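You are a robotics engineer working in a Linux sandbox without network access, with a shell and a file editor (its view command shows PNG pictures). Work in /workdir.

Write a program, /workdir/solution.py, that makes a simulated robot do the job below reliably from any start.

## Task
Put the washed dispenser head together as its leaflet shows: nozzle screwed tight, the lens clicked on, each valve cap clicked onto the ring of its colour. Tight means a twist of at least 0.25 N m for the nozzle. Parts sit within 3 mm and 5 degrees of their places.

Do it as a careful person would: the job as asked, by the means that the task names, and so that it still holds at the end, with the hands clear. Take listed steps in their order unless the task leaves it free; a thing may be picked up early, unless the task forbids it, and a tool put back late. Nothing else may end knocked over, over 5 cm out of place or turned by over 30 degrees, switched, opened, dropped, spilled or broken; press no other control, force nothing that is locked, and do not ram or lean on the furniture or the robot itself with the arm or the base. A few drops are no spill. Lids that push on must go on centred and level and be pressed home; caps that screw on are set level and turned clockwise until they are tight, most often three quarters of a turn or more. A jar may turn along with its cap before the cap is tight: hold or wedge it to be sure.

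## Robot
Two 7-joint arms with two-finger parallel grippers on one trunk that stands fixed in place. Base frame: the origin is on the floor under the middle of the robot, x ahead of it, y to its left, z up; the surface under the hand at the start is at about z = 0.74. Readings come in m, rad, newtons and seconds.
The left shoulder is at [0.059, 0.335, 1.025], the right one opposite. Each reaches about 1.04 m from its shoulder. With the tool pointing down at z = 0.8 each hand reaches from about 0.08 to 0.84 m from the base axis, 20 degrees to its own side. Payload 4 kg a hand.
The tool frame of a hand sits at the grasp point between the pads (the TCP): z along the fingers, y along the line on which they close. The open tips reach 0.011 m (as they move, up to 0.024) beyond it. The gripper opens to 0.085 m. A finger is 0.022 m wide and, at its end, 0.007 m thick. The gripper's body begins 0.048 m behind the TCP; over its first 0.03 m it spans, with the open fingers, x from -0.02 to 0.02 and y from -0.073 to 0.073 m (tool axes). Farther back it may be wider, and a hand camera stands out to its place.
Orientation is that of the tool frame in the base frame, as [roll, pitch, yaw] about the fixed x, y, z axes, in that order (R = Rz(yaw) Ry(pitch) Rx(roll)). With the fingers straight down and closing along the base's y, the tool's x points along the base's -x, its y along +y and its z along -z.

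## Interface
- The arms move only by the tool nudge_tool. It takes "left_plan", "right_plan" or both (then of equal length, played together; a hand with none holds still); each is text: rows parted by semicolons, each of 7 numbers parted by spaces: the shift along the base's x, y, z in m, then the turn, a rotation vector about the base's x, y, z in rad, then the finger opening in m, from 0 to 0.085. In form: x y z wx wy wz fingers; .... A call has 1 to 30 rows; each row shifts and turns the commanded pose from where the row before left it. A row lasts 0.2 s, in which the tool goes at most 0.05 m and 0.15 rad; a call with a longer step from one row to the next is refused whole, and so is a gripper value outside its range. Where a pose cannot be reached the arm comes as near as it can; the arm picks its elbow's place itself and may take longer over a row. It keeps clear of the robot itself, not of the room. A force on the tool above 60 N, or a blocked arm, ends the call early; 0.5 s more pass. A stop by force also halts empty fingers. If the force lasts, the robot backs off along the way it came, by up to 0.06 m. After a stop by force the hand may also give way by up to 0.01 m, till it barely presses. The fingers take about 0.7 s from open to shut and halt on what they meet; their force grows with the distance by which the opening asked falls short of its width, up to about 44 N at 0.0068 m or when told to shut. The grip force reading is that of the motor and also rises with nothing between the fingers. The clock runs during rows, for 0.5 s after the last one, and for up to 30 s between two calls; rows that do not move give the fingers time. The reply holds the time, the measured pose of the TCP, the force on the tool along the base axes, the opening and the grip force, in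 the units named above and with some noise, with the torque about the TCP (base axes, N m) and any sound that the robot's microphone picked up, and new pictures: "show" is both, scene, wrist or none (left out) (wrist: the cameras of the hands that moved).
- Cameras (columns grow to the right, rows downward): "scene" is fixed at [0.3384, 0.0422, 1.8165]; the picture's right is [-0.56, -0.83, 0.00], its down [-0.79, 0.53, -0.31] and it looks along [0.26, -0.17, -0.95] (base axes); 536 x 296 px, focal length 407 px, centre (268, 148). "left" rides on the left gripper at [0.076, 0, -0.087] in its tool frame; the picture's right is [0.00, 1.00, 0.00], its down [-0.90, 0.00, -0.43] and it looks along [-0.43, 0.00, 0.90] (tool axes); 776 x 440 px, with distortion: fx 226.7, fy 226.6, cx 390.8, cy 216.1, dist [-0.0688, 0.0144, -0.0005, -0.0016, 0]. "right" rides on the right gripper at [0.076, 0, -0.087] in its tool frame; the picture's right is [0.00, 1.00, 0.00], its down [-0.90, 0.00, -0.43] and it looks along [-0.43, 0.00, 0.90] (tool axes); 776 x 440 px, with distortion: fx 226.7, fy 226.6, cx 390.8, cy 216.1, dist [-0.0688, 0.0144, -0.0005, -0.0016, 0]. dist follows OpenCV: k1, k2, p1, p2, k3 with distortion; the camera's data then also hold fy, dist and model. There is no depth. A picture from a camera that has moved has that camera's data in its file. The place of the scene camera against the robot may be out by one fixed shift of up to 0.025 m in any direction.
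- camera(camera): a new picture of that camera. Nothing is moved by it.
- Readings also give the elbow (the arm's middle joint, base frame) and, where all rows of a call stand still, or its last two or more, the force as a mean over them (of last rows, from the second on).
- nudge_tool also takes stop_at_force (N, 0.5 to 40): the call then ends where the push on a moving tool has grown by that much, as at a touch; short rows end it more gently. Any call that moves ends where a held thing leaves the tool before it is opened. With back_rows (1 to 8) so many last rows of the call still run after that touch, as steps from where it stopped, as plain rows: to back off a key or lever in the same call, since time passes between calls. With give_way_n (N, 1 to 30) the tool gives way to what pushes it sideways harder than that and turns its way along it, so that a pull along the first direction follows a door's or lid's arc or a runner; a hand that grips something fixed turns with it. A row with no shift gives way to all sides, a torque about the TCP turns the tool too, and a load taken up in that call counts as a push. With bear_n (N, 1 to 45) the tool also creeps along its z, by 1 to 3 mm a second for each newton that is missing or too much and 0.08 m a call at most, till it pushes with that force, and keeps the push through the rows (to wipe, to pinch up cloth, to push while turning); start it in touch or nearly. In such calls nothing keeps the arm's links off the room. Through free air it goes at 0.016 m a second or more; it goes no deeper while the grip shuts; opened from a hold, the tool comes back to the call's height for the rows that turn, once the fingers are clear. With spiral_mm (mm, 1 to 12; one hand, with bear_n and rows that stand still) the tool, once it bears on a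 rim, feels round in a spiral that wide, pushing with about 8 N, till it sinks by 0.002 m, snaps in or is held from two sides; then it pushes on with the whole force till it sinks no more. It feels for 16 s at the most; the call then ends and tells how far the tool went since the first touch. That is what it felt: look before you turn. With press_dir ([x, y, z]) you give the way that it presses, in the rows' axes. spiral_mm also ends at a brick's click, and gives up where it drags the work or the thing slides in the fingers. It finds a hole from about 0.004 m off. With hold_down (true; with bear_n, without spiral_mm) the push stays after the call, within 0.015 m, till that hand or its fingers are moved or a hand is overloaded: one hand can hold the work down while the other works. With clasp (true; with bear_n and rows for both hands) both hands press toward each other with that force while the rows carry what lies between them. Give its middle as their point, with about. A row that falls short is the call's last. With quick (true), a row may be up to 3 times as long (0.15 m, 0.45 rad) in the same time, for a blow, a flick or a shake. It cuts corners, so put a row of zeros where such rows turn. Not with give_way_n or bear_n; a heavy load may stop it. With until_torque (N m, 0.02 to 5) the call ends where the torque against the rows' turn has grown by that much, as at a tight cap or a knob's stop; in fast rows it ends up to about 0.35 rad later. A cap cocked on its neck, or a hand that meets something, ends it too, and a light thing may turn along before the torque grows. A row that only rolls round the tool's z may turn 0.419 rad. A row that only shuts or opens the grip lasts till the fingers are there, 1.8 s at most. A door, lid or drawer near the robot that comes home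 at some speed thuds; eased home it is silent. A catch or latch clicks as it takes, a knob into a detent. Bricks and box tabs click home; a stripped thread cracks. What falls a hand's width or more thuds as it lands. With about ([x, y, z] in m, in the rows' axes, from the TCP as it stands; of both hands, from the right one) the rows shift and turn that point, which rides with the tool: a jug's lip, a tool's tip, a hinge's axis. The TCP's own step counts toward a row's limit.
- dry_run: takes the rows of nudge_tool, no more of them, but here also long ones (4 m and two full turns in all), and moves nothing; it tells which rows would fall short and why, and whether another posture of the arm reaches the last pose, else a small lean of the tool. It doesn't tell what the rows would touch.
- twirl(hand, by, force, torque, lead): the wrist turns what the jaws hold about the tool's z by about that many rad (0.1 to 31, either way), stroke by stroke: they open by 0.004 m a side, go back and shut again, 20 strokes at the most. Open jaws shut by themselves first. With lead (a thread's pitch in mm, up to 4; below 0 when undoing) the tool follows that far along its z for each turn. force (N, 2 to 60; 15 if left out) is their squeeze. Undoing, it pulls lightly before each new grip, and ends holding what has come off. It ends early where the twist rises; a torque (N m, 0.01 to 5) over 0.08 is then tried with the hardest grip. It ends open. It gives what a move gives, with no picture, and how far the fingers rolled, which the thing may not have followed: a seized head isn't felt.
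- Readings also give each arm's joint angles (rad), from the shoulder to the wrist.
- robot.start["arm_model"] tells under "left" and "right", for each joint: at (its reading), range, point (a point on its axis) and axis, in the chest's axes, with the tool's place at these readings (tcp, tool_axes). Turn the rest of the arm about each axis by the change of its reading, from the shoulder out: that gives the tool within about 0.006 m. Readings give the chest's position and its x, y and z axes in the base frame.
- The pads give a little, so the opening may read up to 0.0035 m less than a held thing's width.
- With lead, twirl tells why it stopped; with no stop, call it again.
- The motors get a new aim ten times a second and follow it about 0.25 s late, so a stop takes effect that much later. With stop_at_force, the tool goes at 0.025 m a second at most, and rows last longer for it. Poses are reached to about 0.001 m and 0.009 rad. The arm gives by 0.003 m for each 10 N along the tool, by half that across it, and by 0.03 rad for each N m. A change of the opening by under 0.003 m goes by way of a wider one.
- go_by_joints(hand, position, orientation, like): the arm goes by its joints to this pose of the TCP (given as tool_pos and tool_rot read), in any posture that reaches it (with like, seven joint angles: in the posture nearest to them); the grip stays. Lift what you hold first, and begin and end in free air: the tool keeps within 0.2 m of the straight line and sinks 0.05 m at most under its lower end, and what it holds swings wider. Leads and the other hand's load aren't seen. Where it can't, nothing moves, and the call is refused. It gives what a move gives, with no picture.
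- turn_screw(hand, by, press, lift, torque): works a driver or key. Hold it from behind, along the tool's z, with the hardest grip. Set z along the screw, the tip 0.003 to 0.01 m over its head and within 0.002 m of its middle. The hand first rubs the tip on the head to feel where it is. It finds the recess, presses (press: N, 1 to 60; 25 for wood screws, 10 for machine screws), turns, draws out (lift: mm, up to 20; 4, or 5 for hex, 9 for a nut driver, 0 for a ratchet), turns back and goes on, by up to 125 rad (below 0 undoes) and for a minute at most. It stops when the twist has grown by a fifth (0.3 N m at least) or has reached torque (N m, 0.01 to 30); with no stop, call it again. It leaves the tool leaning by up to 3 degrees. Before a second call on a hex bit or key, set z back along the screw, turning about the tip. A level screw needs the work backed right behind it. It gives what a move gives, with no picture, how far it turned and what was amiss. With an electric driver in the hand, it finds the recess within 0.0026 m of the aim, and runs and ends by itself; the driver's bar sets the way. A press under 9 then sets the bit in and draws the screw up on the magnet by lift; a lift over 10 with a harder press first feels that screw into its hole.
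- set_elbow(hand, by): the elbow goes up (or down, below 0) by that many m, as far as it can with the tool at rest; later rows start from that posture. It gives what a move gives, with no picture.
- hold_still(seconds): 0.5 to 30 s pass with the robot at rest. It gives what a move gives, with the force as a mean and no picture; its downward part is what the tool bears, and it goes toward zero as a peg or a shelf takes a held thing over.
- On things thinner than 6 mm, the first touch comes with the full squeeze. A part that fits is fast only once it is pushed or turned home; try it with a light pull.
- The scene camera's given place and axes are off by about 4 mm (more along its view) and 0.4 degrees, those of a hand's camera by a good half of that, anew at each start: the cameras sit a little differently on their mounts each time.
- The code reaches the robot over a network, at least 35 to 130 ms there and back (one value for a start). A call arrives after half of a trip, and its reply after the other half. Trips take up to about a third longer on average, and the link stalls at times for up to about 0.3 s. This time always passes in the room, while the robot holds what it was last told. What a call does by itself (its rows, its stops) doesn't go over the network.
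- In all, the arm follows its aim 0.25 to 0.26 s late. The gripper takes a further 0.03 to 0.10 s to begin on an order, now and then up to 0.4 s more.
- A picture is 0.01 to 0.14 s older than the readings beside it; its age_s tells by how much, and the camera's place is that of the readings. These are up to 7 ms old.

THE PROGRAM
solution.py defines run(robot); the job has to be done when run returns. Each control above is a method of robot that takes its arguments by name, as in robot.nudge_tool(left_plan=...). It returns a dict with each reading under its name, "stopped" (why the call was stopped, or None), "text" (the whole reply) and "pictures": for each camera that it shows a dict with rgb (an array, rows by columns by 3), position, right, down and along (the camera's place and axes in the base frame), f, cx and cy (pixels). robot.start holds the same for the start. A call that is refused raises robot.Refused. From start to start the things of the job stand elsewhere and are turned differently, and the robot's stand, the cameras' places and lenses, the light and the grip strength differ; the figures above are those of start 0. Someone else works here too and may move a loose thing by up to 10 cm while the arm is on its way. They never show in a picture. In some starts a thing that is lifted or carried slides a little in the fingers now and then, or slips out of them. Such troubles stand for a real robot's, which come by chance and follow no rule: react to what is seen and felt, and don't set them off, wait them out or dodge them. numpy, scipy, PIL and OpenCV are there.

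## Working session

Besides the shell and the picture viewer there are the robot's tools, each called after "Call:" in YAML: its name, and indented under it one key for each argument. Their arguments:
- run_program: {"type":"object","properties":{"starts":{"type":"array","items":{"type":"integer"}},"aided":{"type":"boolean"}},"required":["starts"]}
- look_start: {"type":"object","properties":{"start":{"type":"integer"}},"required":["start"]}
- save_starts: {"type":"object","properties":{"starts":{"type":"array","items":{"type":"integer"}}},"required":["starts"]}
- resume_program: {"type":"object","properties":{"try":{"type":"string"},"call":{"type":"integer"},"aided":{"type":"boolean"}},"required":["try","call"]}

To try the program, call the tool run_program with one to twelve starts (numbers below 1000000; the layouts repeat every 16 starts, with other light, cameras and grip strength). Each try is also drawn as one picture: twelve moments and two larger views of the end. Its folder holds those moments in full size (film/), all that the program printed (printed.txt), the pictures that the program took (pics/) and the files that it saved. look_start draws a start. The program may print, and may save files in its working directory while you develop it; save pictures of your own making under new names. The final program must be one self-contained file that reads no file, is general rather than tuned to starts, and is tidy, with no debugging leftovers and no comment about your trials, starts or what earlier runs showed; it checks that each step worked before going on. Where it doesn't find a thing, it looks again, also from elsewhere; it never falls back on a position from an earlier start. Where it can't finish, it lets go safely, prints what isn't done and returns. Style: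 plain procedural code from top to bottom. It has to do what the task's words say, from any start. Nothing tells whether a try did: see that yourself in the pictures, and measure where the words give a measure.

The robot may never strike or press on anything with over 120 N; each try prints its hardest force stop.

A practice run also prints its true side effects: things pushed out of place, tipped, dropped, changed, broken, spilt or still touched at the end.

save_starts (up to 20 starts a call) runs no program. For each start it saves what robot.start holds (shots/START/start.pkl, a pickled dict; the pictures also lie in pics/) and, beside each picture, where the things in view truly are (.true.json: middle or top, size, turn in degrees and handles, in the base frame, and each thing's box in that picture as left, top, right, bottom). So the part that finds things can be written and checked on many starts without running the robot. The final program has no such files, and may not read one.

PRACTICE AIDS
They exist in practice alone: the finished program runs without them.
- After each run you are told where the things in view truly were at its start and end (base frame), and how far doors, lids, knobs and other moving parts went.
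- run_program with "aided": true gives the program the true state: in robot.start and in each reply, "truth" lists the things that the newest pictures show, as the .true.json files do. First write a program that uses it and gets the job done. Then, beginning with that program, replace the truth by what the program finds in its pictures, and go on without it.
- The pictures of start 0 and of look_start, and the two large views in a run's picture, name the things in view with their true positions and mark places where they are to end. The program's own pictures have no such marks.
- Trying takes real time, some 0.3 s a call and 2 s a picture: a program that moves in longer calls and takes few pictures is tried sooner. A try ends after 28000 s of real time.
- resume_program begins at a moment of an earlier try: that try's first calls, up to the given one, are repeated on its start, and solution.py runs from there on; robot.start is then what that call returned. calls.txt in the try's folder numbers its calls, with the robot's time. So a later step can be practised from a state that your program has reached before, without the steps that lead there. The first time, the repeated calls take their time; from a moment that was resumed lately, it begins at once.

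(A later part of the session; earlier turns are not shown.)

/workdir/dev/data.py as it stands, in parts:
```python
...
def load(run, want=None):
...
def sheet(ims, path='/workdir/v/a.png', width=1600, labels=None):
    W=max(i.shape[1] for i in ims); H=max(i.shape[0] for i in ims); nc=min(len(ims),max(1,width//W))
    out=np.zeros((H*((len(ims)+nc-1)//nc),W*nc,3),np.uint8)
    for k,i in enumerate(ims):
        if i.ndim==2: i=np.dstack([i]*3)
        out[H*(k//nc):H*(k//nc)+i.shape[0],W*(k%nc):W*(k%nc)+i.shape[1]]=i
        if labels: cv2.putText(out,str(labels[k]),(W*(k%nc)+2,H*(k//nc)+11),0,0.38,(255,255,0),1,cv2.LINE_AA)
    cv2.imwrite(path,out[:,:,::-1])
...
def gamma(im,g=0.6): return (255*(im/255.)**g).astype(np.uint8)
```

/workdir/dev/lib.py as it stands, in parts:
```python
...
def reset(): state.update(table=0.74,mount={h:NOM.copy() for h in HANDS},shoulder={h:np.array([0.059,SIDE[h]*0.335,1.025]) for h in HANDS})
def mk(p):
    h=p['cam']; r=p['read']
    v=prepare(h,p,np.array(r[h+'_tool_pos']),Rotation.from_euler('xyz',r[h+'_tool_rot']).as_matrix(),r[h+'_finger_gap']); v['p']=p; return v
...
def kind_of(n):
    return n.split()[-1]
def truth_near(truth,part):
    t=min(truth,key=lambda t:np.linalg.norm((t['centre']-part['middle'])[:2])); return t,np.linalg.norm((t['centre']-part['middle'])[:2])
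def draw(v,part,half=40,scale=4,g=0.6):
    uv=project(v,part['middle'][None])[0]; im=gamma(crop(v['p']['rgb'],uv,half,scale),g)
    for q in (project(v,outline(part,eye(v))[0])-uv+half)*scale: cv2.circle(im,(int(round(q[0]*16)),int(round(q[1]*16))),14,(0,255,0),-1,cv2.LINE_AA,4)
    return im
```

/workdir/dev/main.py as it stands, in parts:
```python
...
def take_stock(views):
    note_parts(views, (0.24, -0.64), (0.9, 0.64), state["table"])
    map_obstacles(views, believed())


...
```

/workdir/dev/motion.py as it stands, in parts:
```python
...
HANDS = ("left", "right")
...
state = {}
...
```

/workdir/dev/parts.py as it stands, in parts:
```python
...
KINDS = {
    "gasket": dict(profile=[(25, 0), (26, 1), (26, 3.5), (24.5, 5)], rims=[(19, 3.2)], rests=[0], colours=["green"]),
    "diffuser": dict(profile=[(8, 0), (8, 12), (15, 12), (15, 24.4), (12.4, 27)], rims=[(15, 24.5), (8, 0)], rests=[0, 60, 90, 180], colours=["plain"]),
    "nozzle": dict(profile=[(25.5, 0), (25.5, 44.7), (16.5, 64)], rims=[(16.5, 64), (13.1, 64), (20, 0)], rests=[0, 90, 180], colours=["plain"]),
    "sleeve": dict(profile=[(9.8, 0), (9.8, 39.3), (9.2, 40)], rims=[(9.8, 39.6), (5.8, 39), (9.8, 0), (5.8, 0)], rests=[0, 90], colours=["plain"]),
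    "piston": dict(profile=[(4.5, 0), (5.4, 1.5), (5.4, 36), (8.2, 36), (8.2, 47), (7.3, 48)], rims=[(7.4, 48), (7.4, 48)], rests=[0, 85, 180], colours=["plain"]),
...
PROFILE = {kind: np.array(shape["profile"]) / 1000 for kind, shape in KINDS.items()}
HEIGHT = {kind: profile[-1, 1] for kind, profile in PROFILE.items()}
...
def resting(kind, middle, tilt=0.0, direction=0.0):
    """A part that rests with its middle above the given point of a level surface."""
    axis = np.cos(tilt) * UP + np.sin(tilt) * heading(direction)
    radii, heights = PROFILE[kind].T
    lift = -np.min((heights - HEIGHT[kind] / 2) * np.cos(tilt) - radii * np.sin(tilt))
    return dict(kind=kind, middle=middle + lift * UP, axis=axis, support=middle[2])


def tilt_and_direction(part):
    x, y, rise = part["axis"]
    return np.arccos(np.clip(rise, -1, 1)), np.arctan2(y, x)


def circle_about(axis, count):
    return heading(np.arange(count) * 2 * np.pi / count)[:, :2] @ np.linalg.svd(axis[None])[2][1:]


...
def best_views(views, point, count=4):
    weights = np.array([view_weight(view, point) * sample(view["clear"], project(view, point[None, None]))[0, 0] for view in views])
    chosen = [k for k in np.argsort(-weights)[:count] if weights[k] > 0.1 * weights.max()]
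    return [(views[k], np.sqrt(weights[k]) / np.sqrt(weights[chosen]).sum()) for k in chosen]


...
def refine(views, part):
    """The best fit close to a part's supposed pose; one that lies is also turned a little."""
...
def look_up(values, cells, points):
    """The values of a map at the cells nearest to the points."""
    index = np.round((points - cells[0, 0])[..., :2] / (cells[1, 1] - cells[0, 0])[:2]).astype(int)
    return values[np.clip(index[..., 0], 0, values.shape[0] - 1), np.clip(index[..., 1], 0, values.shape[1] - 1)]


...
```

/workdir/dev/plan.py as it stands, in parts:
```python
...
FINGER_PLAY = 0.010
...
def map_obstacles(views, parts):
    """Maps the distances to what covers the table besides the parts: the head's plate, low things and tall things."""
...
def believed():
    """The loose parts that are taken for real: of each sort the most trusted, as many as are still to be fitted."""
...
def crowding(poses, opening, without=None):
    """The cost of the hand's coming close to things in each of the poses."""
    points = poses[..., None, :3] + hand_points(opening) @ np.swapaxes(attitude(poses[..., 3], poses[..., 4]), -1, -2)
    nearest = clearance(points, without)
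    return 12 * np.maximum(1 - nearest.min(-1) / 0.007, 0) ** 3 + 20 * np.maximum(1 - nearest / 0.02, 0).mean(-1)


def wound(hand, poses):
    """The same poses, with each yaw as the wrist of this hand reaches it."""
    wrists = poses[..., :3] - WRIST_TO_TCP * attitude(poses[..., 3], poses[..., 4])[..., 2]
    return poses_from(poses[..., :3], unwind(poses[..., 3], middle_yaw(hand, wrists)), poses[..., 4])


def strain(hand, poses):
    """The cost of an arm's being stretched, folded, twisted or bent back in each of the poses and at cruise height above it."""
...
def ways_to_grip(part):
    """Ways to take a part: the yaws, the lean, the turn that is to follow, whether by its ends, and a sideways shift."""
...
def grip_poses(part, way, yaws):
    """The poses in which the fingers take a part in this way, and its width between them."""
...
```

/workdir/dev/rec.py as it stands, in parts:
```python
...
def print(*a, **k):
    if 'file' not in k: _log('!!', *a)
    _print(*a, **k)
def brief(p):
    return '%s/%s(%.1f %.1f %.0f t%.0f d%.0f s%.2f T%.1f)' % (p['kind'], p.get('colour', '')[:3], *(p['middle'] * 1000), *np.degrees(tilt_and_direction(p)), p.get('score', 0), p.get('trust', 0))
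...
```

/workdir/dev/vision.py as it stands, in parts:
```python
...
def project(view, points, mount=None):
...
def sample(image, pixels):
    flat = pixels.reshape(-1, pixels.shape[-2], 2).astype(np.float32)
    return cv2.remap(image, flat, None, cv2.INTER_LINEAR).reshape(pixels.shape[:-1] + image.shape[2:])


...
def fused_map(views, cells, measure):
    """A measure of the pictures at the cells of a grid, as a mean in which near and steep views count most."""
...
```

```bash
cd /workdir/dev; cat > t29.py <<'E'
from lib import *
import sys
run,name=sys.argv[1:3]
last=None
with open(f'/workdir/runs/{run}/pics.rec','rb') as f:
    while True:
        try: q=pickle.load(f)
        except EOFError: break
        for t in q['truth'] or []:
            if name in t['name']:
                cur=(tuple(t['centre']),t['yaw'],t.get('tilt'))
                if cur!=last: print(q['read']['t'],q['tag'],t)
                last=cur
E
python t29.py 012_start31 rest; python t29.py 012_start31 nozzle | grep -v gasket | head -8; grep "## plan\|!!\|## found" ../runs/012_start31/log.txt | cut -c1-170 | awk '$1>220' | awk '!s[$5 $NF]++ || /!!/' | head -50
```

```text
799.5 around {'name': 'gasket rest', 'centre': [0.38, -0.21, 0.765], 'size': [0.034, 0.05, 0.01], 'yaw': -82.0, 'tilt': 90, 'foot_top_z': [0.74, 0.79]}
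0.0 None {'name': 'nozzle', 'centre': [0.708, -0.079, 0.772], 'size': [0.052, 0.052, 0.064], 'yaw': 61.0, 'tilt': 0, 'foot_top_z': [0.74, 0.804]}
0.0 None {'name': 'nozzle', 'centre': [0.708, -0.079, 0.772], 'size': [0.052, 0.052, 0.064], 'yaw': 61.0, 'tilt': 0, 'foot_top_z': [0.74, 0.804]}
0.0 None {'name': 'nozzle', 'centre': [0.708, -0.079, 0.772], 'size': [0.052, 0.052, 0.064], 'yaw': 61.0, 'tilt': 0, 'foot_top_z': [0.74, 0.804]}
12.2 survey {'name': 'nozzle', 'centre': [0.708, -0.079, 0.772], 'size': [0.052, 0.052, 0.064], 'yaw': 61.0, 'tilt': 0, 'foot_top_z': [0.74, 0.804]}
14.9 survey {'name': 'nozzle', 'centre': [0.708, -0.079, 0.772], 'size': [0.052, 0.052, 0.064], 'yaw': 61.0, 'tilt': 0, 'foot_top_z': [0.74, 0.804]}
17.6 survey {'name': 'nozzle', 'centre': [0.708, -0.079, 0.772], 'size': [0.052, 0.052, 0.064], 'yaw': 61.0, 'tilt': 0, 'foot_top_z': [0.74, 0.804]}
20.9 survey {'name': 'nozzle', 'centre': [0.708, -0.079, 0.772], 'size': [0.052, 0.052, 0.064], 'yaw': 61.0, 'tilt': 0, 'foot_top_z': [0.74, 0.804]}
23.6 survey {'name': 'nozzle', 'centre': [0.708, -0.079, 0.772], 'size': [0.052, 0.052, 0.064], 'yaw': 61.0, 'tilt': 0, 'foot_top_z': [0.74, 0.804]}
 220.2 ## plan right 3.80 nozzle/pla(708.5 -79.5 772 t0 d0 s0.71 T6.1) [ 0.71 -0.08  0.78 -2.62 -0.15] [ 0.58  0.03  0.84 -2.62 -0.15] True
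 223.4 !! nozzle: it is not where it was seen
 238.6 ## found ['nozzle/pla(743.9 -28.5 772 t0 d0 s0.60 T6.2)', 'cap/blu(753.1 -209.6 756 t0 d0 s0.69 T6.0)', 'piston/pla(596.2 -202.4 748 t85 d-173 s0.48 T3.7)', 'nozzl
 238.6 ## plan right 6.20 nozzle/pla(743.9 -28.5 772 t0 d0 s0.60 T6.2) [ 0.74 -0.03  0.78 -0.17  0.3 ] [ 0.58  0.03  0.84 -0.17  0.3 ] True
 250.8 ## plan right 6.50 nozzle/pla(744.0 -28.4 772 t0 d0 s0.76 T6.2) [ 0.74 -0.03  0.78 -2.27 -0.3 ] [ 0.58  0.03  0.84 -2.27 -0.3 ] True
 403.1 ## plan right 2.40 sleeve/pla(420.1 58.0 760 t0 d0 s0.51 T3.9) [ 0.42  0.06  0.78 -0.87  0.  ] [ 0.62 -0.01  0.82 -0.87  0.  ] True
 408.2 ## plan right 1.90 sleeve/pla(420.1 57.8 760 t0 d0 s0.85 T3.9) [ 0.42  0.06  0.78 -0.87  0.  ] [ 0.62 -0.01  0.82 -0.87  0.  ] True
 441.0 ## plan right 2.30 sleeve/pla(454.6 151.7 760 t0 d0 s0.62 T4.9) [ 0.45  0.15  0.78 -0.87  0.  ] [ 0.54 -0.01  0.82 -2.27  0.  ] True
 462.3 !! sleeve: it has slid in the fingers
 473.8 ## plan right 2.20 sleeve/pla(420.3 -79.6 760 t0 d0 s0.00 T5.0) [ 0.42 -0.08  0.78 -2.27  0.  ] [ 0.54 -0.01  0.82 -2.27  0.  ] True
 508.5 ## plan left 3.90 sleeve/pla(500.9 347.0 760 t0 d0 s0.56 T4.4) [0.5  0.35 0.78 2.27 0.  ] [0.54 0.07 0.82 2.27 0.  ] True
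 555.4 ## plan left 3.00 sleeve/pla(743.0 242.4 760 t0 d0 s0.55 T4.3) [0.74 0.24 0.78 0.87 0.  ] [0.62 0.07 0.82 0.87 0.  ] True
 560.1 ## plan left 2.80 sleeve/pla(743.5 242.5 760 t0 d0 s0.83 T4.3) [0.74 0.24 0.78 0.87 0.  ] [0.62 0.07 0.82 0.87 0.  ] True
 576.9 !! sleeve: it has slid in the fingers
 624.4 ## plan left 2.10 piston/pla(526.0 235.3 764 t0 d0 s0.52 T3.9) [0.53 0.24 0.79 0.87 0.  ] [ 0.62 -0.01  0.83  2.27  0.  ] True
 671.3 ## plan left 1.80 piston/pla(688.2 286.4 764 t0 d0 s0.63 T3.5) [0.69 0.29 0.79 0.87 0.  ] [ 0.54 -0.01  0.83  0.87  0.  ] True
 746.1 ## plan left 7.20 piston/pla(596.2 -202.4 748 t85 d-173 s0.48 T3.7) [ 0.59 -0.2   0.76  3.26 -1.13] [ 0.39 -0.2   0.77  3.32  0.35] False
 750.6 ## plan left 6.90 piston/pla(595.3 -203.0 748 t85 d-172 s0.51 T3.7) [ 0.59 -0.2   0.76  3.28 -1.13] [ 0.39 -0.2   0.77  3.32  0.35] False
 775.5 ## plan left 2.50 piston/pla(381.0 -196.7 764 t0 d0 s0.00 T5.0) [ 0.38 -0.2   0.79  3.84  0.  ] [0.62 0.07 0.83 3.84 0.  ] True
 781.9 !! piston: it is not where it was seen
 809.2 ## found ['cap/ora(460.9 -173.9 756 t0 d0 s0.77 T7.0)', 'piston/pla(381.9 -216.8 748 t85 d93 s0.25 T2.0)']
 809.2 ## plan left 2.90 piston/pla(670.8 128.7 764 t0 d0 s0.45 T3.3) [0.67 0.13 0.79 0.35 0.  ] [0.62 0.07 0.83 0.7  0.  ] True
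 823.9 ## plan left 1.50 piston/pla(670.7 128.3 764 t0 d0 s0.66 T3.3) [0.67 0.13 0.79 0.35 0.  ] [0.62 0.07 0.83 0.7  0.  ] True
 856.6 ## plan left 1.60 cap/ora(460.9 -173.9 756 t0 d0 s0.77 T7.0) [ 0.46 -0.17  0.77  0.7   0.  ] [ 0.62 -0.01  0.83  2.27  0.  ] True
 897.0 ## plan right 3.30 cap/red(696.6 -309.7 756 t0 d0 s0.67 T5.9) [ 0.7  -0.31  0.77 -2.27  0.  ] [ 0.54 -0.01  0.83 -2.27  0.  ] True
 946.8 ## plan right 1.40 cap/yel(437.8 3.6 756 t0 d0 s0.78 T7.1) [ 0.44  0.    0.77 -0.7   0.  ] [ 0.54  0.07  0.83 -0.7   0.  ] True
 951.5 ## plan right 0.90 cap/yel(437.4 3.9 756 t0 d0 s0.87 T7.1) [ 0.44  0.    0.77 -0.7   0.  ] [ 0.54  0.07  0.83 -0.7   0.  ] True
 985.5 ## plan right 5.00 cap/blu(753.1 -209.6 756 t0 d0 s0.69 T6.0) [ 0.75 -0.21  0.77 -2.09 -0.15] [ 0.62  0.07  0.83 -2.27 -0.15] True
 991.0 ## plan right 4.60 cap/blu(752.4 -209.1 756 t0 d0 s0.80 T6.0) [ 0.75 -0.21  0.77 -2.09 -0.15] [ 0.62  0.07  0.83 -2.27 -0.15] True
1027.2 ## plan right 4.70 lens/red(590.5 -327.7 751 t0 d0 s0.68 T3.9) [ 0.59 -0.33  0.77 -0.7   0.  ] [ 0.52  0.03  0.82 -0.52  0.  ] True
1032.4 ## plan right 4.20 lens/red(590.3 -327.4 751 t0 d0 s0.83 T3.9) [ 0.59 -0.33  0.77 -0.7   0.  ] [ 0.52  0.03  0.82 -0.52  0.  ] True
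1078.1 !! The dispenser head is together.
```

View /workdir/runs/012_start31/film.png

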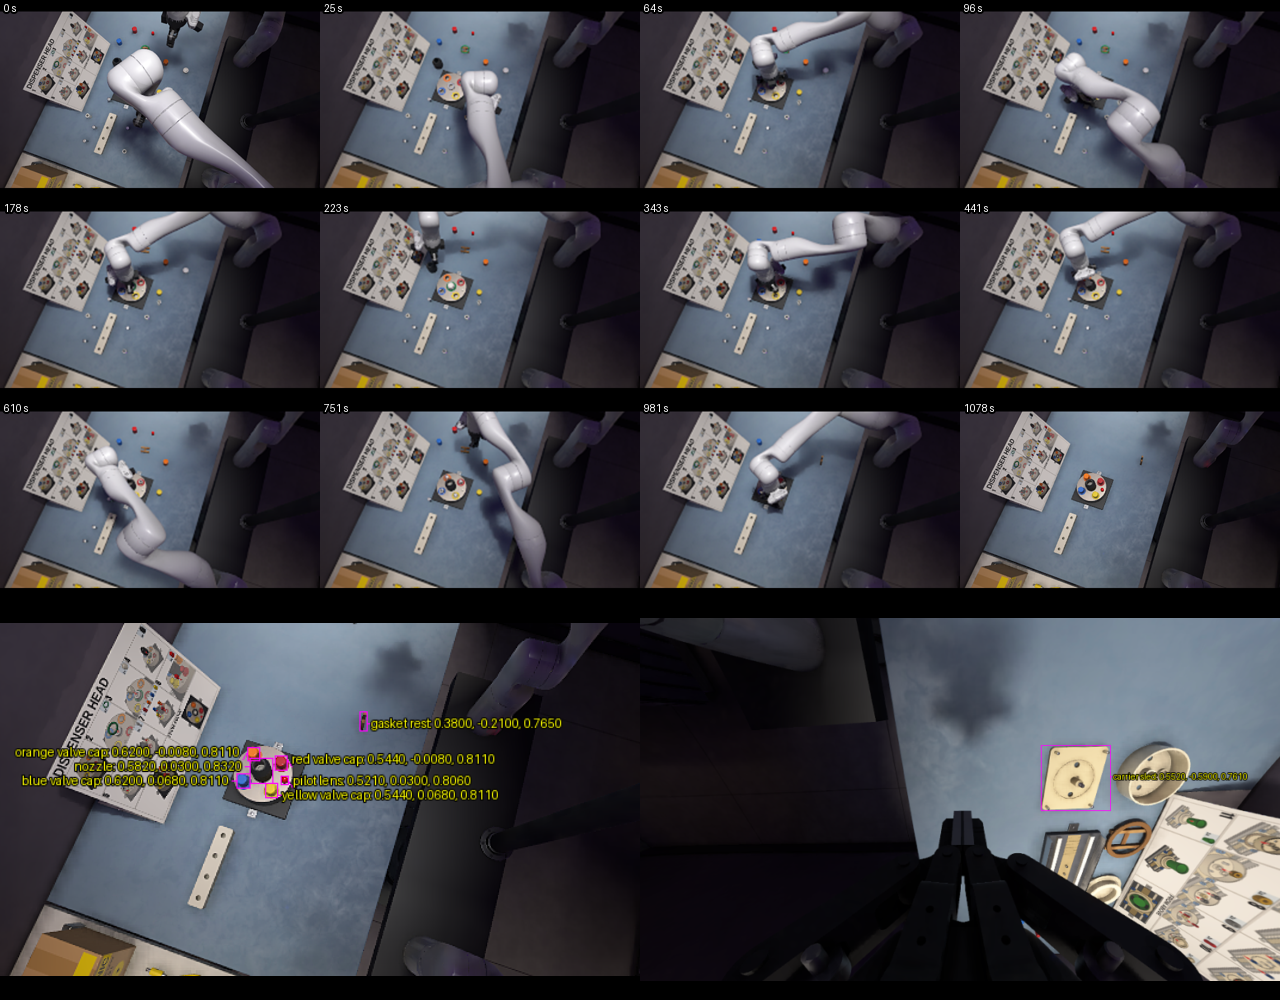

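```bash
cd /workdir/dev; cat >> lib.py <<'E'
SORTS=[("gasket","green"),("diffuser","plain"),("nozzle","plain")]+[("sleeve","plain")]*4+[("piston","plain")]*4+[("cap",c) for c in("orange","red","yellow","blue")]+[("lens","red")]
def setup(run,cache=True):
    import os
    ps=load(run,lambda q:q['tag']=='survey' and q['read']['t']<100 or q['tag']=='A' and q['read']['t']<160)
    a=[p for p in ps if p['tag']=='A'][0]; reset()
    state.update({k:a['state'][k] for k in('head','table','mount')}); state.update({'to do':list(SORTS)},loose=[],fitted=[],doubted=[],hand=None,held=None,map=None,rests=[])
    V=[mk(p) for p in ps if p['tag']=='survey']
    f=f'/workdir/runs/{run}/loose.pkl'
    if cache and os.path.exists(f): state['loose']=pickle.load(open(f,'rb')); map_obstacles(V,believed())
    else: take_stock(V); pickle.dump(state['loose'],open(f,'wb'))
    return V
E
cat > t30.py <<'E'
from lib import *
ims=[]
for run,xy in [('012_start19',(0.782,-0.005)),('012_start22',(0.794,0.377)),('012_start29',(0.793,0.018))]:
    V=setup(run)
    part=min(believed(),key=lambda p:np.linalg.norm(p['middle'][:2]-xy)); print(run,brief(part))
    d,cells=state['map']; print('map',look_up(d,cells,part['middle']))
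    im=(fused_map(V,cells,lambda v,p:sample(v['rgb'],p))); im=gamma(np.clip(im,0,255)).copy()
    for k,c in enumerate([(0,255,0),(255,255,0),(255,0,0)]): im[np.abs(d[...,k])<0.0021]=c
    ims.append(cv2.resize(im[::-1,::-1][:200],None,fx=2,fy=2))
    for way in ways_to_grip(part):
        picks,width=grip_poses(part,way,way['yaws'])
        c=crowding(picks,width+FINGER_PLAY,part)
        for h in HANDS:
            s=strain(h,wound(h,picks)); k=(c+s).argmin(); print(way['lean'],h,'%.1f %.1f yaw %.0f'%(c[k],s[k],np.degrees(way['yaws'][k])),end=' | ')
        print()
sheet(ims)
E
OMP_NUM_THREADS=1 python t30.py
```

```text
012_start19 piston/pla(781.8 -5.1 764 t0 d0 s0.48 T3.7)
map [0.06 0.06 0.06]
0.0 left 0.0 3672.4 yaw 20 | 0.0 right 0.0 3560.3 yaw 110 | 
0.15 left 0.0 2427.4 yaw 350 | 0.15 right 0.0 2311.8 yaw 10 | 
-0.15 left 0.0 2382.9 yaw 150 | -0.15 right 0.0 2270.7 yaw 200 | 
0.3 left 0.0 1166.1 yaw 350 | 0.3 right 0.0 1046.2 yaw 10 | 
-0.3 left 0.0 1074.8 yaw 150 | -0.3 right 0.0 2.8 yaw 200 | 
012_start22 piston/pla(703.6 257.0 764 t0 d0 s0.54 T4.3)
map [0.05 0.07 0.11]
0.0 left 0.0 0.0 yaw 40 | 0.0 right 0.0 5625.2 yaw 0 | 
0.15 left 0.0 0.0 yaw 40 | 0.15 right 0.0 4366.1 yaw 30 | 
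-0.15 left 0.0 0.0 yaw 80 | -0.15 right 0.0 4332.7 yaw 220 | 
0.3 left 0.0 0.0 yaw 30 | 0.3 right 0.0 3093.5 yaw 30 | 
-0.3 left 0.0 0.0 yaw 80 | -0.3 right 0.0 3026.6 yaw 220 | 
012_start29 piston/pla(791.8 17.3 764 t0 d0 s0.44 T3.3)
map [0.07 0.05 0.04]
0.0 left 0.0 3654.7 yaw 20 | 0.0 right 0.0 4031.1 yaw 320 | 
0.15 left 0.0 2407.0 yaw 350 | 0.15 right 0.0 2795.7 yaw 10 | 
-0.15 left 0.1 2369.4 yaw 160 | -0.15 right 0.1 2747.0 yaw 210 | 
0.3 left 0.0 1141.3 yaw 350 | 0.3 right 0.0 1543.3 yaw 10 | 
-0.3 left 0.0 1065.7 yaw 160 | -0.3 right 0.0 1444.0 yaw 210 | 
```

View /workdir/v/a.png

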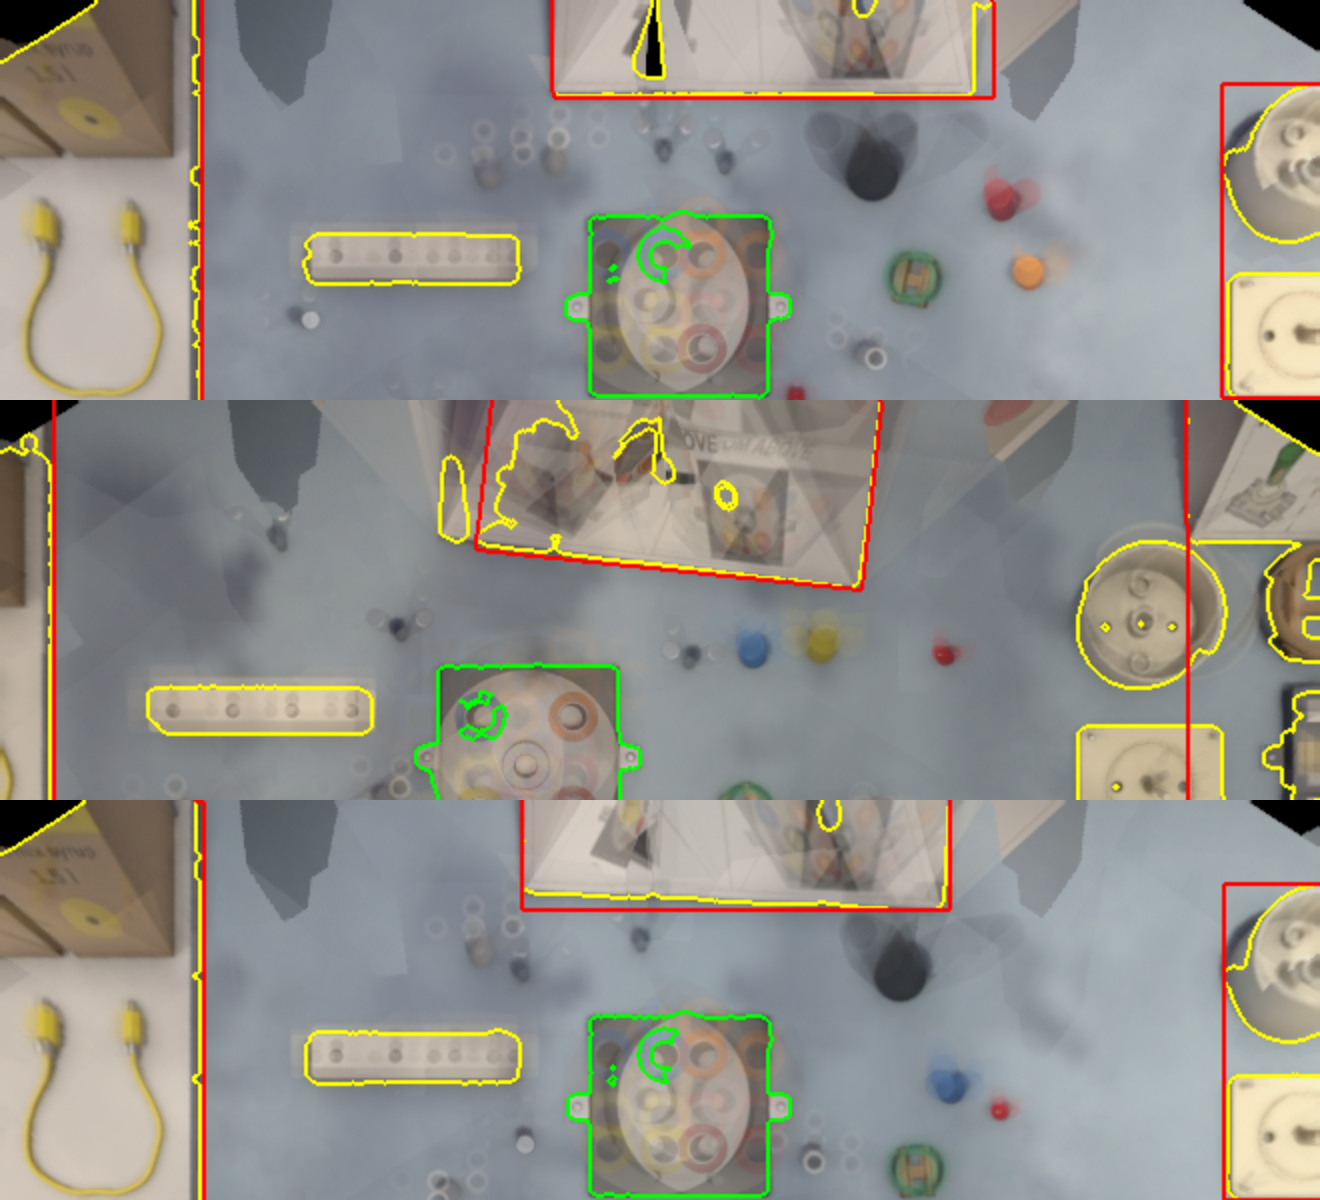

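```bash
cd /workdir/dev; cat >> lib.py <<'E'
def truth_of(V):
    T={}
    for v in V:
        for t in v['p']['truth']:
            if kind_of(t['name']) in KINDS: T[(t['name'],tuple(t['centre'][:2]))]=t
    return list(T.values())
def chroma_of(views,part):
    kind, axis = part["kind"], part["axis"]
    radius = 0.85 * np.interp(0.8 * HEIGHT[kind], *PROFILE[kind].T[::-1])
    points = part["middle"] + 0.3 * HEIGHT[kind] * axis + radius * circle_about(axis, 16)
    tones = []
    for view, _ in best_views(views, part["middle"]):
        pixels = project(view, points[None])
        tones.extend((sample(view["tone"], pixels) - view["table_tone"])[sample(view["clear"], pixels) > 0.9])
    tones = np.reshape(tones or np.zeros(3), (-1, 3))
    t=np.median(tones[tones[:, 0] >= np.median(tones[:, 0])], axis=0)
    return 'L%.2f h%.0f c%.2f'%(t[0],np.degrees(np.arctan2(t[2],t[1]))%360,np.hypot(*t[1:]))
E
cat > t31.py <<'E'
from lib import *
for run in sys.argv[2:]:
    V=setup(run,sys.argv[1]=='c'); T=truth_of(V); B=believed(); hit=set(); out=[]
    for p in state['loose']:
        t,d=truth_near(T,p); ok=d<0.006 and kind_of(t['name'])==p['kind']
        if ok: hit.add(id(t))
        b=any(p is x for x in B)
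        if not ok and (b or p['trust']>2.0): out.append(('FALSE* ' if b else 'false ')+brief(p)+chroma_of(V,p))
        if ok and (p['trust']<3.2 or not b or abs(np.degrees(tilt_and_direction(p)[0])-t['tilt'])>10): out.append(('weak ' if b else 'UNBELIEVED ')+brief(p)+chroma_of(V,p))
    for t in T:
        if id(t) not in hit: out.append('MISSED %s %s'%(t['name'],t['centre']))
    print(run,len(T),*out,sep='\n   ',flush=True)
E
cd ../runs; R=$(ls -d 010* 011* 012*); cd ../dev; (OMP_NUM_THREADS=1 python t31.py c $(echo $R | cut -d' ' -f1-8) > /tmp/a1 & OMP_NUM_THREADS=1 python t31.py c $(echo $R | cut -d' ' -f9-) > /tmp/a2; wait); cat /tmp/a1 /tmp/a2
```

```text
010_start1
   16
011_start0
   16
   false nozzle/pla(579.4 -633.2 766 t90 d1 s0.36 T2.4)L0.40 h239 c0.41
011_start11
   16
   weak piston/pla(549.0 310.4 747 t85 d-19 s0.35 T2.5)L-0.19 h187 c0.13
011_start2
   16
   false nozzle/pla(624.1 170.9 766 t90 d-88 s0.27 T2.1)L0.48 h231 c0.25
   false nozzle/pla(785.2 -42.2 772 t0 d0 s0.30 T2.0)L-0.03 h226 c0.30
012_start19
   16
   false piston/pla(241.6 -236.1 748 t85 d-87 s0.41 T2.0)L-1.05 h173 c0.21
012_start20
   16
   false nozzle/pla(815.0 -71.4 766 t90 d-88 s0.38 T2.5)L-0.01 h222 c0.23
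   false piston/pla(875.3 -22.7 764 t180 d0 s0.37 T2.0)L0.03 h226 c0.25
012_start21
   16
   false nozzle/pla(567.2 -638.9 766 t90 d-1 s0.47 T3.6)L0.16 h242 c0.50
   false nozzle/pla(615.8 88.4 772 t0 d0 s0.29 T2.1)L0.16 h214 c0.43
012_start22
   16
   false nozzle/pla(584.4 -638.8 766 t90 d-179 s0.39 T2.5)L-0.19 h225 c0.22
   false nozzle/pla(616.0 88.5 772 t0 d0 s0.28 T2.0)L0.09 h216 c0.39
   FALSE* piston/pla(894.2 609.5 747 t85 d3 s0.38 T1.7)L-0.58 h206 c0.06
   MISSED valve piston [0.794, 0.377, 0.764]
012_start23
   16
   false piston/pla(345.6 -213.1 764 t0 d0 s0.33 T2.1)L0.01 h55 c0.00
012_start24
   16
012_start25
   16
   false sleeve/pla(241.2 379.2 750 t90 d90 s0.47 T2.8)L-0.40 h200 c0.28
   false nozzle/pla(669.3 -9.6 772 t0 d0 s0.31 T2.4)L0.13 h224 c0.57
012_start26
   16
   false nozzle/pla(668.4 -8.9 772 t0 d0 s0.35 T2.9)L0.15 h220 c0.49
   weak piston/pla(656.2 130.9 764 t0 d0 s0.40 T2.9)L-0.28 h191 c0.14
   false nozzle/pla(591.2 -7.4 772 t0 d0 s0.28 T2.1)L0.10 h209 c0.33
   false nozzle/pla(667.7 67.9 772 t0 d0 s0.29 T2.1)L-0.00 h85 c0.15
012_start28
   16
   false nozzle/pla(820.0 -74.9 766 t90 d-89 s0.38 T2.6)L0.15 h229 c0.23
   false piston/pla(881.0 -25.7 764 t180 d0 s0.48 T2.6)L0.00 h0 c0.00
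   false nozzle/pla(616.4 66.6 772 t0 d0 s0.29 T2.2)L0.17 h93 c0.08
012_start29
   16
   false sleeve/pla(240.4 -128.5 750 t90 d91 s0.39 T2.1)L-0.63 h192 c0.21
012_start30
   16
012_start31
   16
   false nozzle/pla(617.2 67.3 772 t0 d0 s0.28 T2.1)L0.07 h84 c0.19
   false nozzle/pla(815.9 -78.1 766 t90 d91 s0.34 T2.1)L-0.10 h224 c0.21
```

```bash
cd /workdir/dev; cat > t32.py <<'E'
from lib import *
import glob
res={}
for run in sorted(r.split('/')[-1] for r in glob.glob('../runs/01[0-2]*')):
    V=setup(run); T=truth_of(V)
    for p in believed():
        t,d=truth_near(T,p)
        if d<0.006 and p['colour']=='plain':
            w=chroma_of(V,p).split(); res.setdefault(p['kind'],[]).append([float(x[1:]) for x in w])
for k,r in res.items():
    r=np.array(r); print(k,'L',np.percentile(r[:,0],[0,10,50,90,100]),'c',np.percentile(r[:,2],[0,10,50,90,100]),'h',np.percentile(r[:,1],[0,10,50,90,100]))
V=setup('012_start31'); W=[mk(p) for p in load('012_start31',lambda q:q['tag']=='around' and q['read']['t']<240)]
p=resting('piston',np.r_[.5962,-.2024,.74],np.radians(85),np.radians(-173)); print(chroma_of(W,p))
ims=[draw(v,p,50,3) for v in W]
for run in ['012_start28','011_start11']:
  V=setup(run)
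  for q in load(run,lambda q:q['tag'] in('A','B')):
    for t in q['truth']:
        if kind_of(t['name'])=='piston' and 45<t['tilt']<135 and np.linalg.norm((np.array(t['centre'])-q['read'][q['cam']+'_tool_pos'])[:2])<0.09:
            v=mk(q); c=[refine([v],resting('piston',np.r_[t['centre'][:2],.74],np.radians(85),d)) for d in np.radians(np.arange(0,360,15))]; p=max(c,key=evidence); print(run,brief(p),chroma_of([v],p)); ims.append(draw(v,p,50,3))
sheet(ims[:10])
E
OMP_NUM_THREADS=1 python t32.py
```

```text
diffuser L [0.41 0.42 0.49 0.59 0.61] c [0.19 0.2  0.21 0.22 0.22] h [224.  224.5 226.  228.5 230. ]
nozzle L [-1.09 -1.08 -1.05 -0.99 -0.97] c [0.09 0.1  0.11 0.13 0.15] h [203.  204.  207.5 214.  216. ]
sleeve L [-0.26  0.06  0.24  0.43  0.51] c [0.14 0.15 0.17 0.18 0.2 ] h [202.  217.3 223.  226.  228. ]
piston L [-0.36 -0.2  -0.06  0.14  0.71] c [0.05 0.1  0.13 0.15 0.18] h [184.  193.2 208.  217.  226. ]
L0.03 h228 c0.43
012_start28 piston/(472.8 129.8 747 t85 d18 s0.36 T0.0) L0.08 h208 c0.13
012_start28 piston/(474.4 127.8 747 t85 d23 s0.61 T0.0) L-1.01 h158 c0.14
012_start28 piston/(473.3 128.4 747 t85 d23 s0.65 T0.0) L-0.77 h147 c0.18
012_start28 piston/(473.3 128.3 747 t85 d23 s0.50 T0.0) L-0.88 h132 c0.34
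012_start28 piston/(474.3 128.0 747 t85 d24 s0.70 T0.0) L-0.84 h125 c0.57
012_start28 piston/(473.9 128.2 747 t85 d23 s0.53 T0.0) L-0.62 h130 c0.06
011_start11 piston/(547.4 308.2 747 t85 d167 s0.48 T0.0) L0.09 h211 c0.09
011_start11 piston/(546.5 306.9 747 t85 d164 s0.54 T0.0) L0.22 h227 c0.08
011_start11 piston/(549.1 310.1 747 t85 d-17 s0.56 T0.0) L-0.53 h165 c0.15
011_start11 piston/(549.2 312.9 747 t85 d-17 s0.53 T0.0) L0.16 h190 c0.12
011_start11 piston/(550.5 312.4 747 t85 d-17 s0.46 T0.0) L-0.95 h122 c0.26
011_start11 piston/(420.5 160.1 747 t85 d-20 s0.52 T0.0) L-0.40 h138 c0.20
011_start11 piston/(421.0 159.7 747 t85 d-20 s0.52 T0.0) L-0.83 h120 c0.12
```

View /workdir/v/a.png

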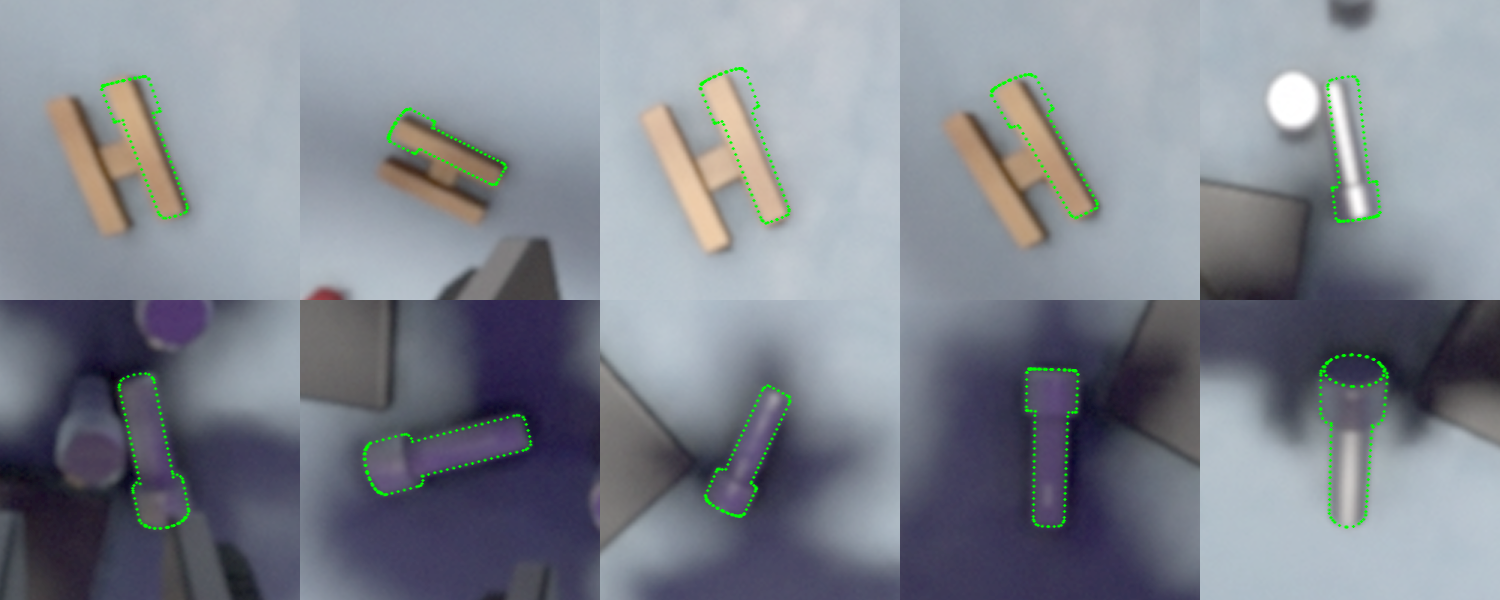

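```bash
cd /workdir/runs; f(){ awk -v a=$2 -v b=$3 '$1>a && $1<b' $1/log.txt | grep -v "dry every" | sed 's/\[[-0-9. ]*\] *$//; s/nudge //; s/{.stop_at_force.: /F/; s/{.show.*wrist.}/pic/' | cut -c1-$4; echo; }; f 012_start30 800 830 170; f 012_start21 796 806 150; f 012_start28 592 712 250 | grep -v " c[0-9]"
```

```text
 801.5   c415 l 1 pic [ 343.1 -255.5  770.6] [-0.8  0.1 -0.2] 38.0 
 802.3 ## seen cap/red(343.8 -256.2 756 t0 d0 s0.65 T6.4)
 802.3   c416 l 1  [ 343.4 -256.1  770.7] [0.2 0.3 0.2] 38.0 
 803.3   c417 l 1  [ 343.6 -256.   770.8] [-0.8 -1.  -0.6] 27.9 
 804.5 ## held [-0.06  0.   14.82] [ 0.  0. -1.] 27.90
 804.5   c418 l 11  [540.7 -56.5 924.8] [-0.1 -0.6  0.4] 27.9 
 807.4   c419 l 1 pic [540.2 -55.6 924.1] [-0.6 -0.5 -0.6] 27.9 
 808.2 ## slid? 0.72 0.73 -0.00 
 808.2   c420 l 2 F4.0} [542.  -55.8 862.4] [ 0.2 -0.5  0.2] 27.9 
 811.7   c421 l 1  [544.2 -59.9 859.3] [-0.6 -0.3 -0.2] 27.9 
 812.5   c422 l 1 F4.0} [545.  -59.6 850. ] [-0.4 -0.6  0.4] 27.9 [ 0.3  1.1 -0.9  1.   0.7  1.3  1.4] stopped in row 1 (left hand): TOUCH
 813.9 !! cap: something is in the way of its seat
 813.9   c423 l 3  [545.  -59.6 850.2] [-0.2 -0.5 -0.2] 27.9 
 815.1   c424 l 6  [421.  -40.3 922.4] [ 0.1  1.5 -0.7] 27.9 
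 817.0   c425 l 17 F3.0} [420.  -41.1 770.8] [ 1.  -0.3  0.6] 27.9 [ 0.4  1.  -0.8  1.6  0.8  0.9  1. ] stopped in row 12 (left hand): TOUCH
 824.9   c426 l 1  [420.  -41.1 770.8] [ 0.2 -1.   0.4] 37.3 
 825.9   c427 l 4  [418.7 -41.9 924.9] [-0.1  0.6  0. ] 37.3 
 827.5 ## plan left 0.90 cap/red(420.0 -41.1 756 t0 d0 s0.00 T5.0) [ 0.42 -0.04  0.77  0.7   0.  ] [ 0.54 -0.06  0.83  0.7   0.  ] True
 827.5   c428 l 3  [478.3   8.5 922.9] [ 1.  -0.3 -0.1] 37.3 
 829.1   c429 l 1 pic [478.1   8.8 923. ] [ 0.8  0.  -0.3] 37.3 
 829.9 ## seen cap/red(419.8 -40.9 756 t0 d0 s0.74 T5.0)
 829.9 ## plan left 0.90 cap/red(419.8 -40.8 756 t0 d0 s0.75 T5.0) [ 0.42 -0.04  0.77  0.7   0.  ] [ 0.54 -0.06  0.83  0.7   0.  ] True
 829.9   c431 l 3  [421.3 -41.1 924.2] [-0.7 -0.4 -0.5] 37.3 

 796.1   c394 r 3 F5.0} [676.5 -88.  770.8] [-0.4  0.1 -0.4] 38.0 
 799.9   c395 r 1 pic [676.7 -87.9 771.2] [-0.7  0.2  0. ] 38.0 
 800.7 ## seen cap/red(674.6 -82.5 756 t0 d0 s0.25 T6.2)
 800.7   c396 r 1  [676.9 -88.2 771.3] [-0.3  0.7  0.1] 38.0 
 801.7   c397 r 1  [676.8 -88.2 771.3] [ 0.9 -0.3 -0.1] 0.0 
 802.9   c398 r 1  [676.8 -88.2 771.3] [-0.5 -0.5 -0.3] 38.0 
 804.1 !! cap: the fingers did not close on it
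 804.1   c399 r 22  [631.2 -89.2 931.7] [-0.7  0.5  0.9] 85.0 

 593.5 ## seen piston/pla(472.5 253.4 764 t0 d0 s0.60 T4.3)
 595.8 ## held [ 0.04  0.   25.12] [-0. -0. -1.] 16.40
 598.8 !! piston: stopped in row 11 (left hand): the held thing left the tool; the commanded pose is now the measured one
 613.2 ## found ['piston/pla(421.3 117.7 764 t0 d0 s0.68 T5.4)', 'piston/pla(460.8 106.1 764 t0 d0 s0.53 T4.0)', 'piston/pla(423.7 102.1 764 t0 d0 s0.39 T2.8)', 'piston/pla(421.5 139.4 764 t180 d0 s0.29 T1.6)']
 613.2 ## plan left 1.50 piston/pla(460.8 106.1 764 t0 d0 s0.53 T4.0) [0.46 0.11 0.79 0.17 0.  ] [ 0.54 -0.01  0.83  0.7   0.  ] True
 622.4 ## seen piston/pla(460.6 106.6 764 t0 d0 s0.79 T4.0)
 622.4 ## plan left 1.50 piston/pla(460.7 106.5 764 t0 d0 s0.78 T4.0) [0.46 0.11 0.79 0.17 0.  ] [ 0.54 -0.01  0.83  0.7   0.  ] True
 626.7 ## seen piston/pla(461.6 106.7 764 t0 d0 s0.43 T4.0)
 631.7 ## seen piston/pla(461.6 105.8 764 t0 d0 s0.52 T4.0)
 634.0 ## held [ 0.43  0.   25.61] [-0.    0.01 -1.  ] 16.30
 637.5 ## slid? 0.55 0.64 1.60 
 645.5 ## centred 
 648.9 ## down 3.00 [-0.56 -0.25 11.6 ] -0.35 
 656.0 ## felt piston 3.00 -0.31 False
 656.0 ## plan left 2.70 piston/pla(421.3 117.7 764 t0 d0 s0.68 T5.4) [0.42 0.12 0.79 1.75 0.  ] [0.54 0.07 0.83 2.27 0.  ] True
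 660.3 ## seen piston/pla(421.3 118.8 764 t0 d0 s0.77 T5.4)
 660.3 ## plan left 2.30 piston/pla(421.2 118.7 764 t0 d0 s0.78 T5.4) [0.42 0.12 0.79 1.75 0.  ] [0.54 0.07 0.83 2.27 0.  ] True
 664.1 ## seen piston/pla(421.4 118.0 764 t0 d0 s0.58 T5.4)
 669.2 ## seen piston/pla(421.3 118.2 764 t0 d0 s0.60 T5.4)
 671.4 ## held [-0.28  0.   24.12] [ 0. -0. -1.] 16.70
 674.8 ## slid? 0.61 0.61 -0.40 
 682.7 ## centred 
 686.1 ## down 3.00 [ 0.57  0.28 13.4 ] -0.03 
 693.2 ## felt piston 3.00 -0.32 False
 693.2 ## plan left 2.00 piston/pla(423.7 102.1 764 t0 d0 s0.39 T2.8) [0.42 0.1  0.79 0.87 0.  ] [0.62 0.07 0.83 0.87 0.  ] True
 697.7 ## seen piston/pla(422.5 104.2 764 t0 d0 s0.01 T2.8)
 697.7 !! piston: it is not where it was seen
 711.3 ## found ['cap/ora(349.1 -36.8 756 t0 d0 s0.77 T6.9)', 'piston/pla(474.3 127.1 748 t85 d26 s0.38 T2.8)', 'piston/pla(317.8 114.0 764 t0 d0 s0.30 T1.9)']
 711.3 ## plan left 12.70 piston/pla(474.3 127.1 748 t85 d26 s0.38 T2.8) [0.48 0.13 0.77 3.59 0.55] [ 0.42  0.19  0.77  3.84 -0.93] False
```

```bash
cd /workdir/runs; cat 01[0-2]*/log.txt | grep -o "heard: [a-z ,]*" | sort | uniq -c; cat 01[1-2]*/log.txt | grep "## seen" | sed 's/.*## seen \([a-z]*\).* t\([0-9]*\) d.* s\([-0-9.]*\) .*/\3 \1 \2/' | sort -n | head -32 | tr '\n' ';'; echo; cat 01[1-2]*/log.txt | grep "## down" | awk '{print $4}' | sort | uniq -c;  cat 01[1-2]*/log.txt | grep "twirl" | grep stopped | sed 's/.*fingers rolled/rolled/' | cut -c1-110
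```

```text
     10 heard: snap
     52 heard: snap 
      1 heard: thud 
0.01 piston 0;0.10 nozzle 0;0.12 cap 0;0.17 cap 0;0.20 cap 0;0.22 piston 0;0.24 piston 85;0.25 cap 0;0.27 piston 0;0.29 piston 0;0.29 piston 0;0.33 piston 0;0.33 piston 0;0.34 sleeve 0;0.35 piston 0;0.35 piston 85;0.35 sleeve 0;0.35 sleeve 0;0.36 piston 0;0.36 sleeve 0;0.37 sleeve 0;0.37 sleeve 0;0.38 piston 0;0.38 piston 0;0.38 piston 0;0.38 piston 85;0.38 sleeve 0;0.38 sleeve 0;0.39 piston 0;0.39 piston 0;0.39 piston 0;0.39 piston 85;
    184 3.00
     38 6.00
rolled: 0.017 | strokes: 2 | stopped: the twist at the wrist rose to the torque asked for
rolled: 0.017 | strokes: 2 | stopped: the twist at the wrist rose to the torque asked for
rolled: 0.175 | strokes: 2 | stopped: the twist at the wrist rose to the torque asked for
rolled: 0.349 | strokes: 2 | stopped: the twist at the wrist rose to the torque asked for
rolled: 0.035 | strokes: 2 | stopped: the twist at the wrist rose to the torque asked for
rolled: 3.211 | strokes: 5 | stopped: the twist at the wrist rose to the torque asked for
rolled: 0.017 | strokes: 2 | stopped: the twist at the wrist rose to the torque asked for
rolled: 0.332 | strokes: 2 | stopped: the twist at the wrist rose to the torque asked for
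rolled: 0.262 | strokes: 2 | stopped: the twist at the wrist rose to the torque asked for
rolled: 0.017 | strokes: 2 | stopped: the twist at the wrist rose to the torque asked for
rolled: 0.175 | strokes: 2 | stopped: the twist at the wrist rose to the torque asked for
rolled: 0.017 | strokes: 2 | stopped: the twist at the wrist rose to the torque asked for
rolled: 0.017 | strokes: 2 | stopped: the twist at the wrist rose to the torque asked for
rolled: 0.017 | strokes: 2 | stopped: the twist at the wrist rose to the torque asked for
rolled: 0.017 | strokes: 2 | stopped: the twist at the wrist rose to the torque asked for
```

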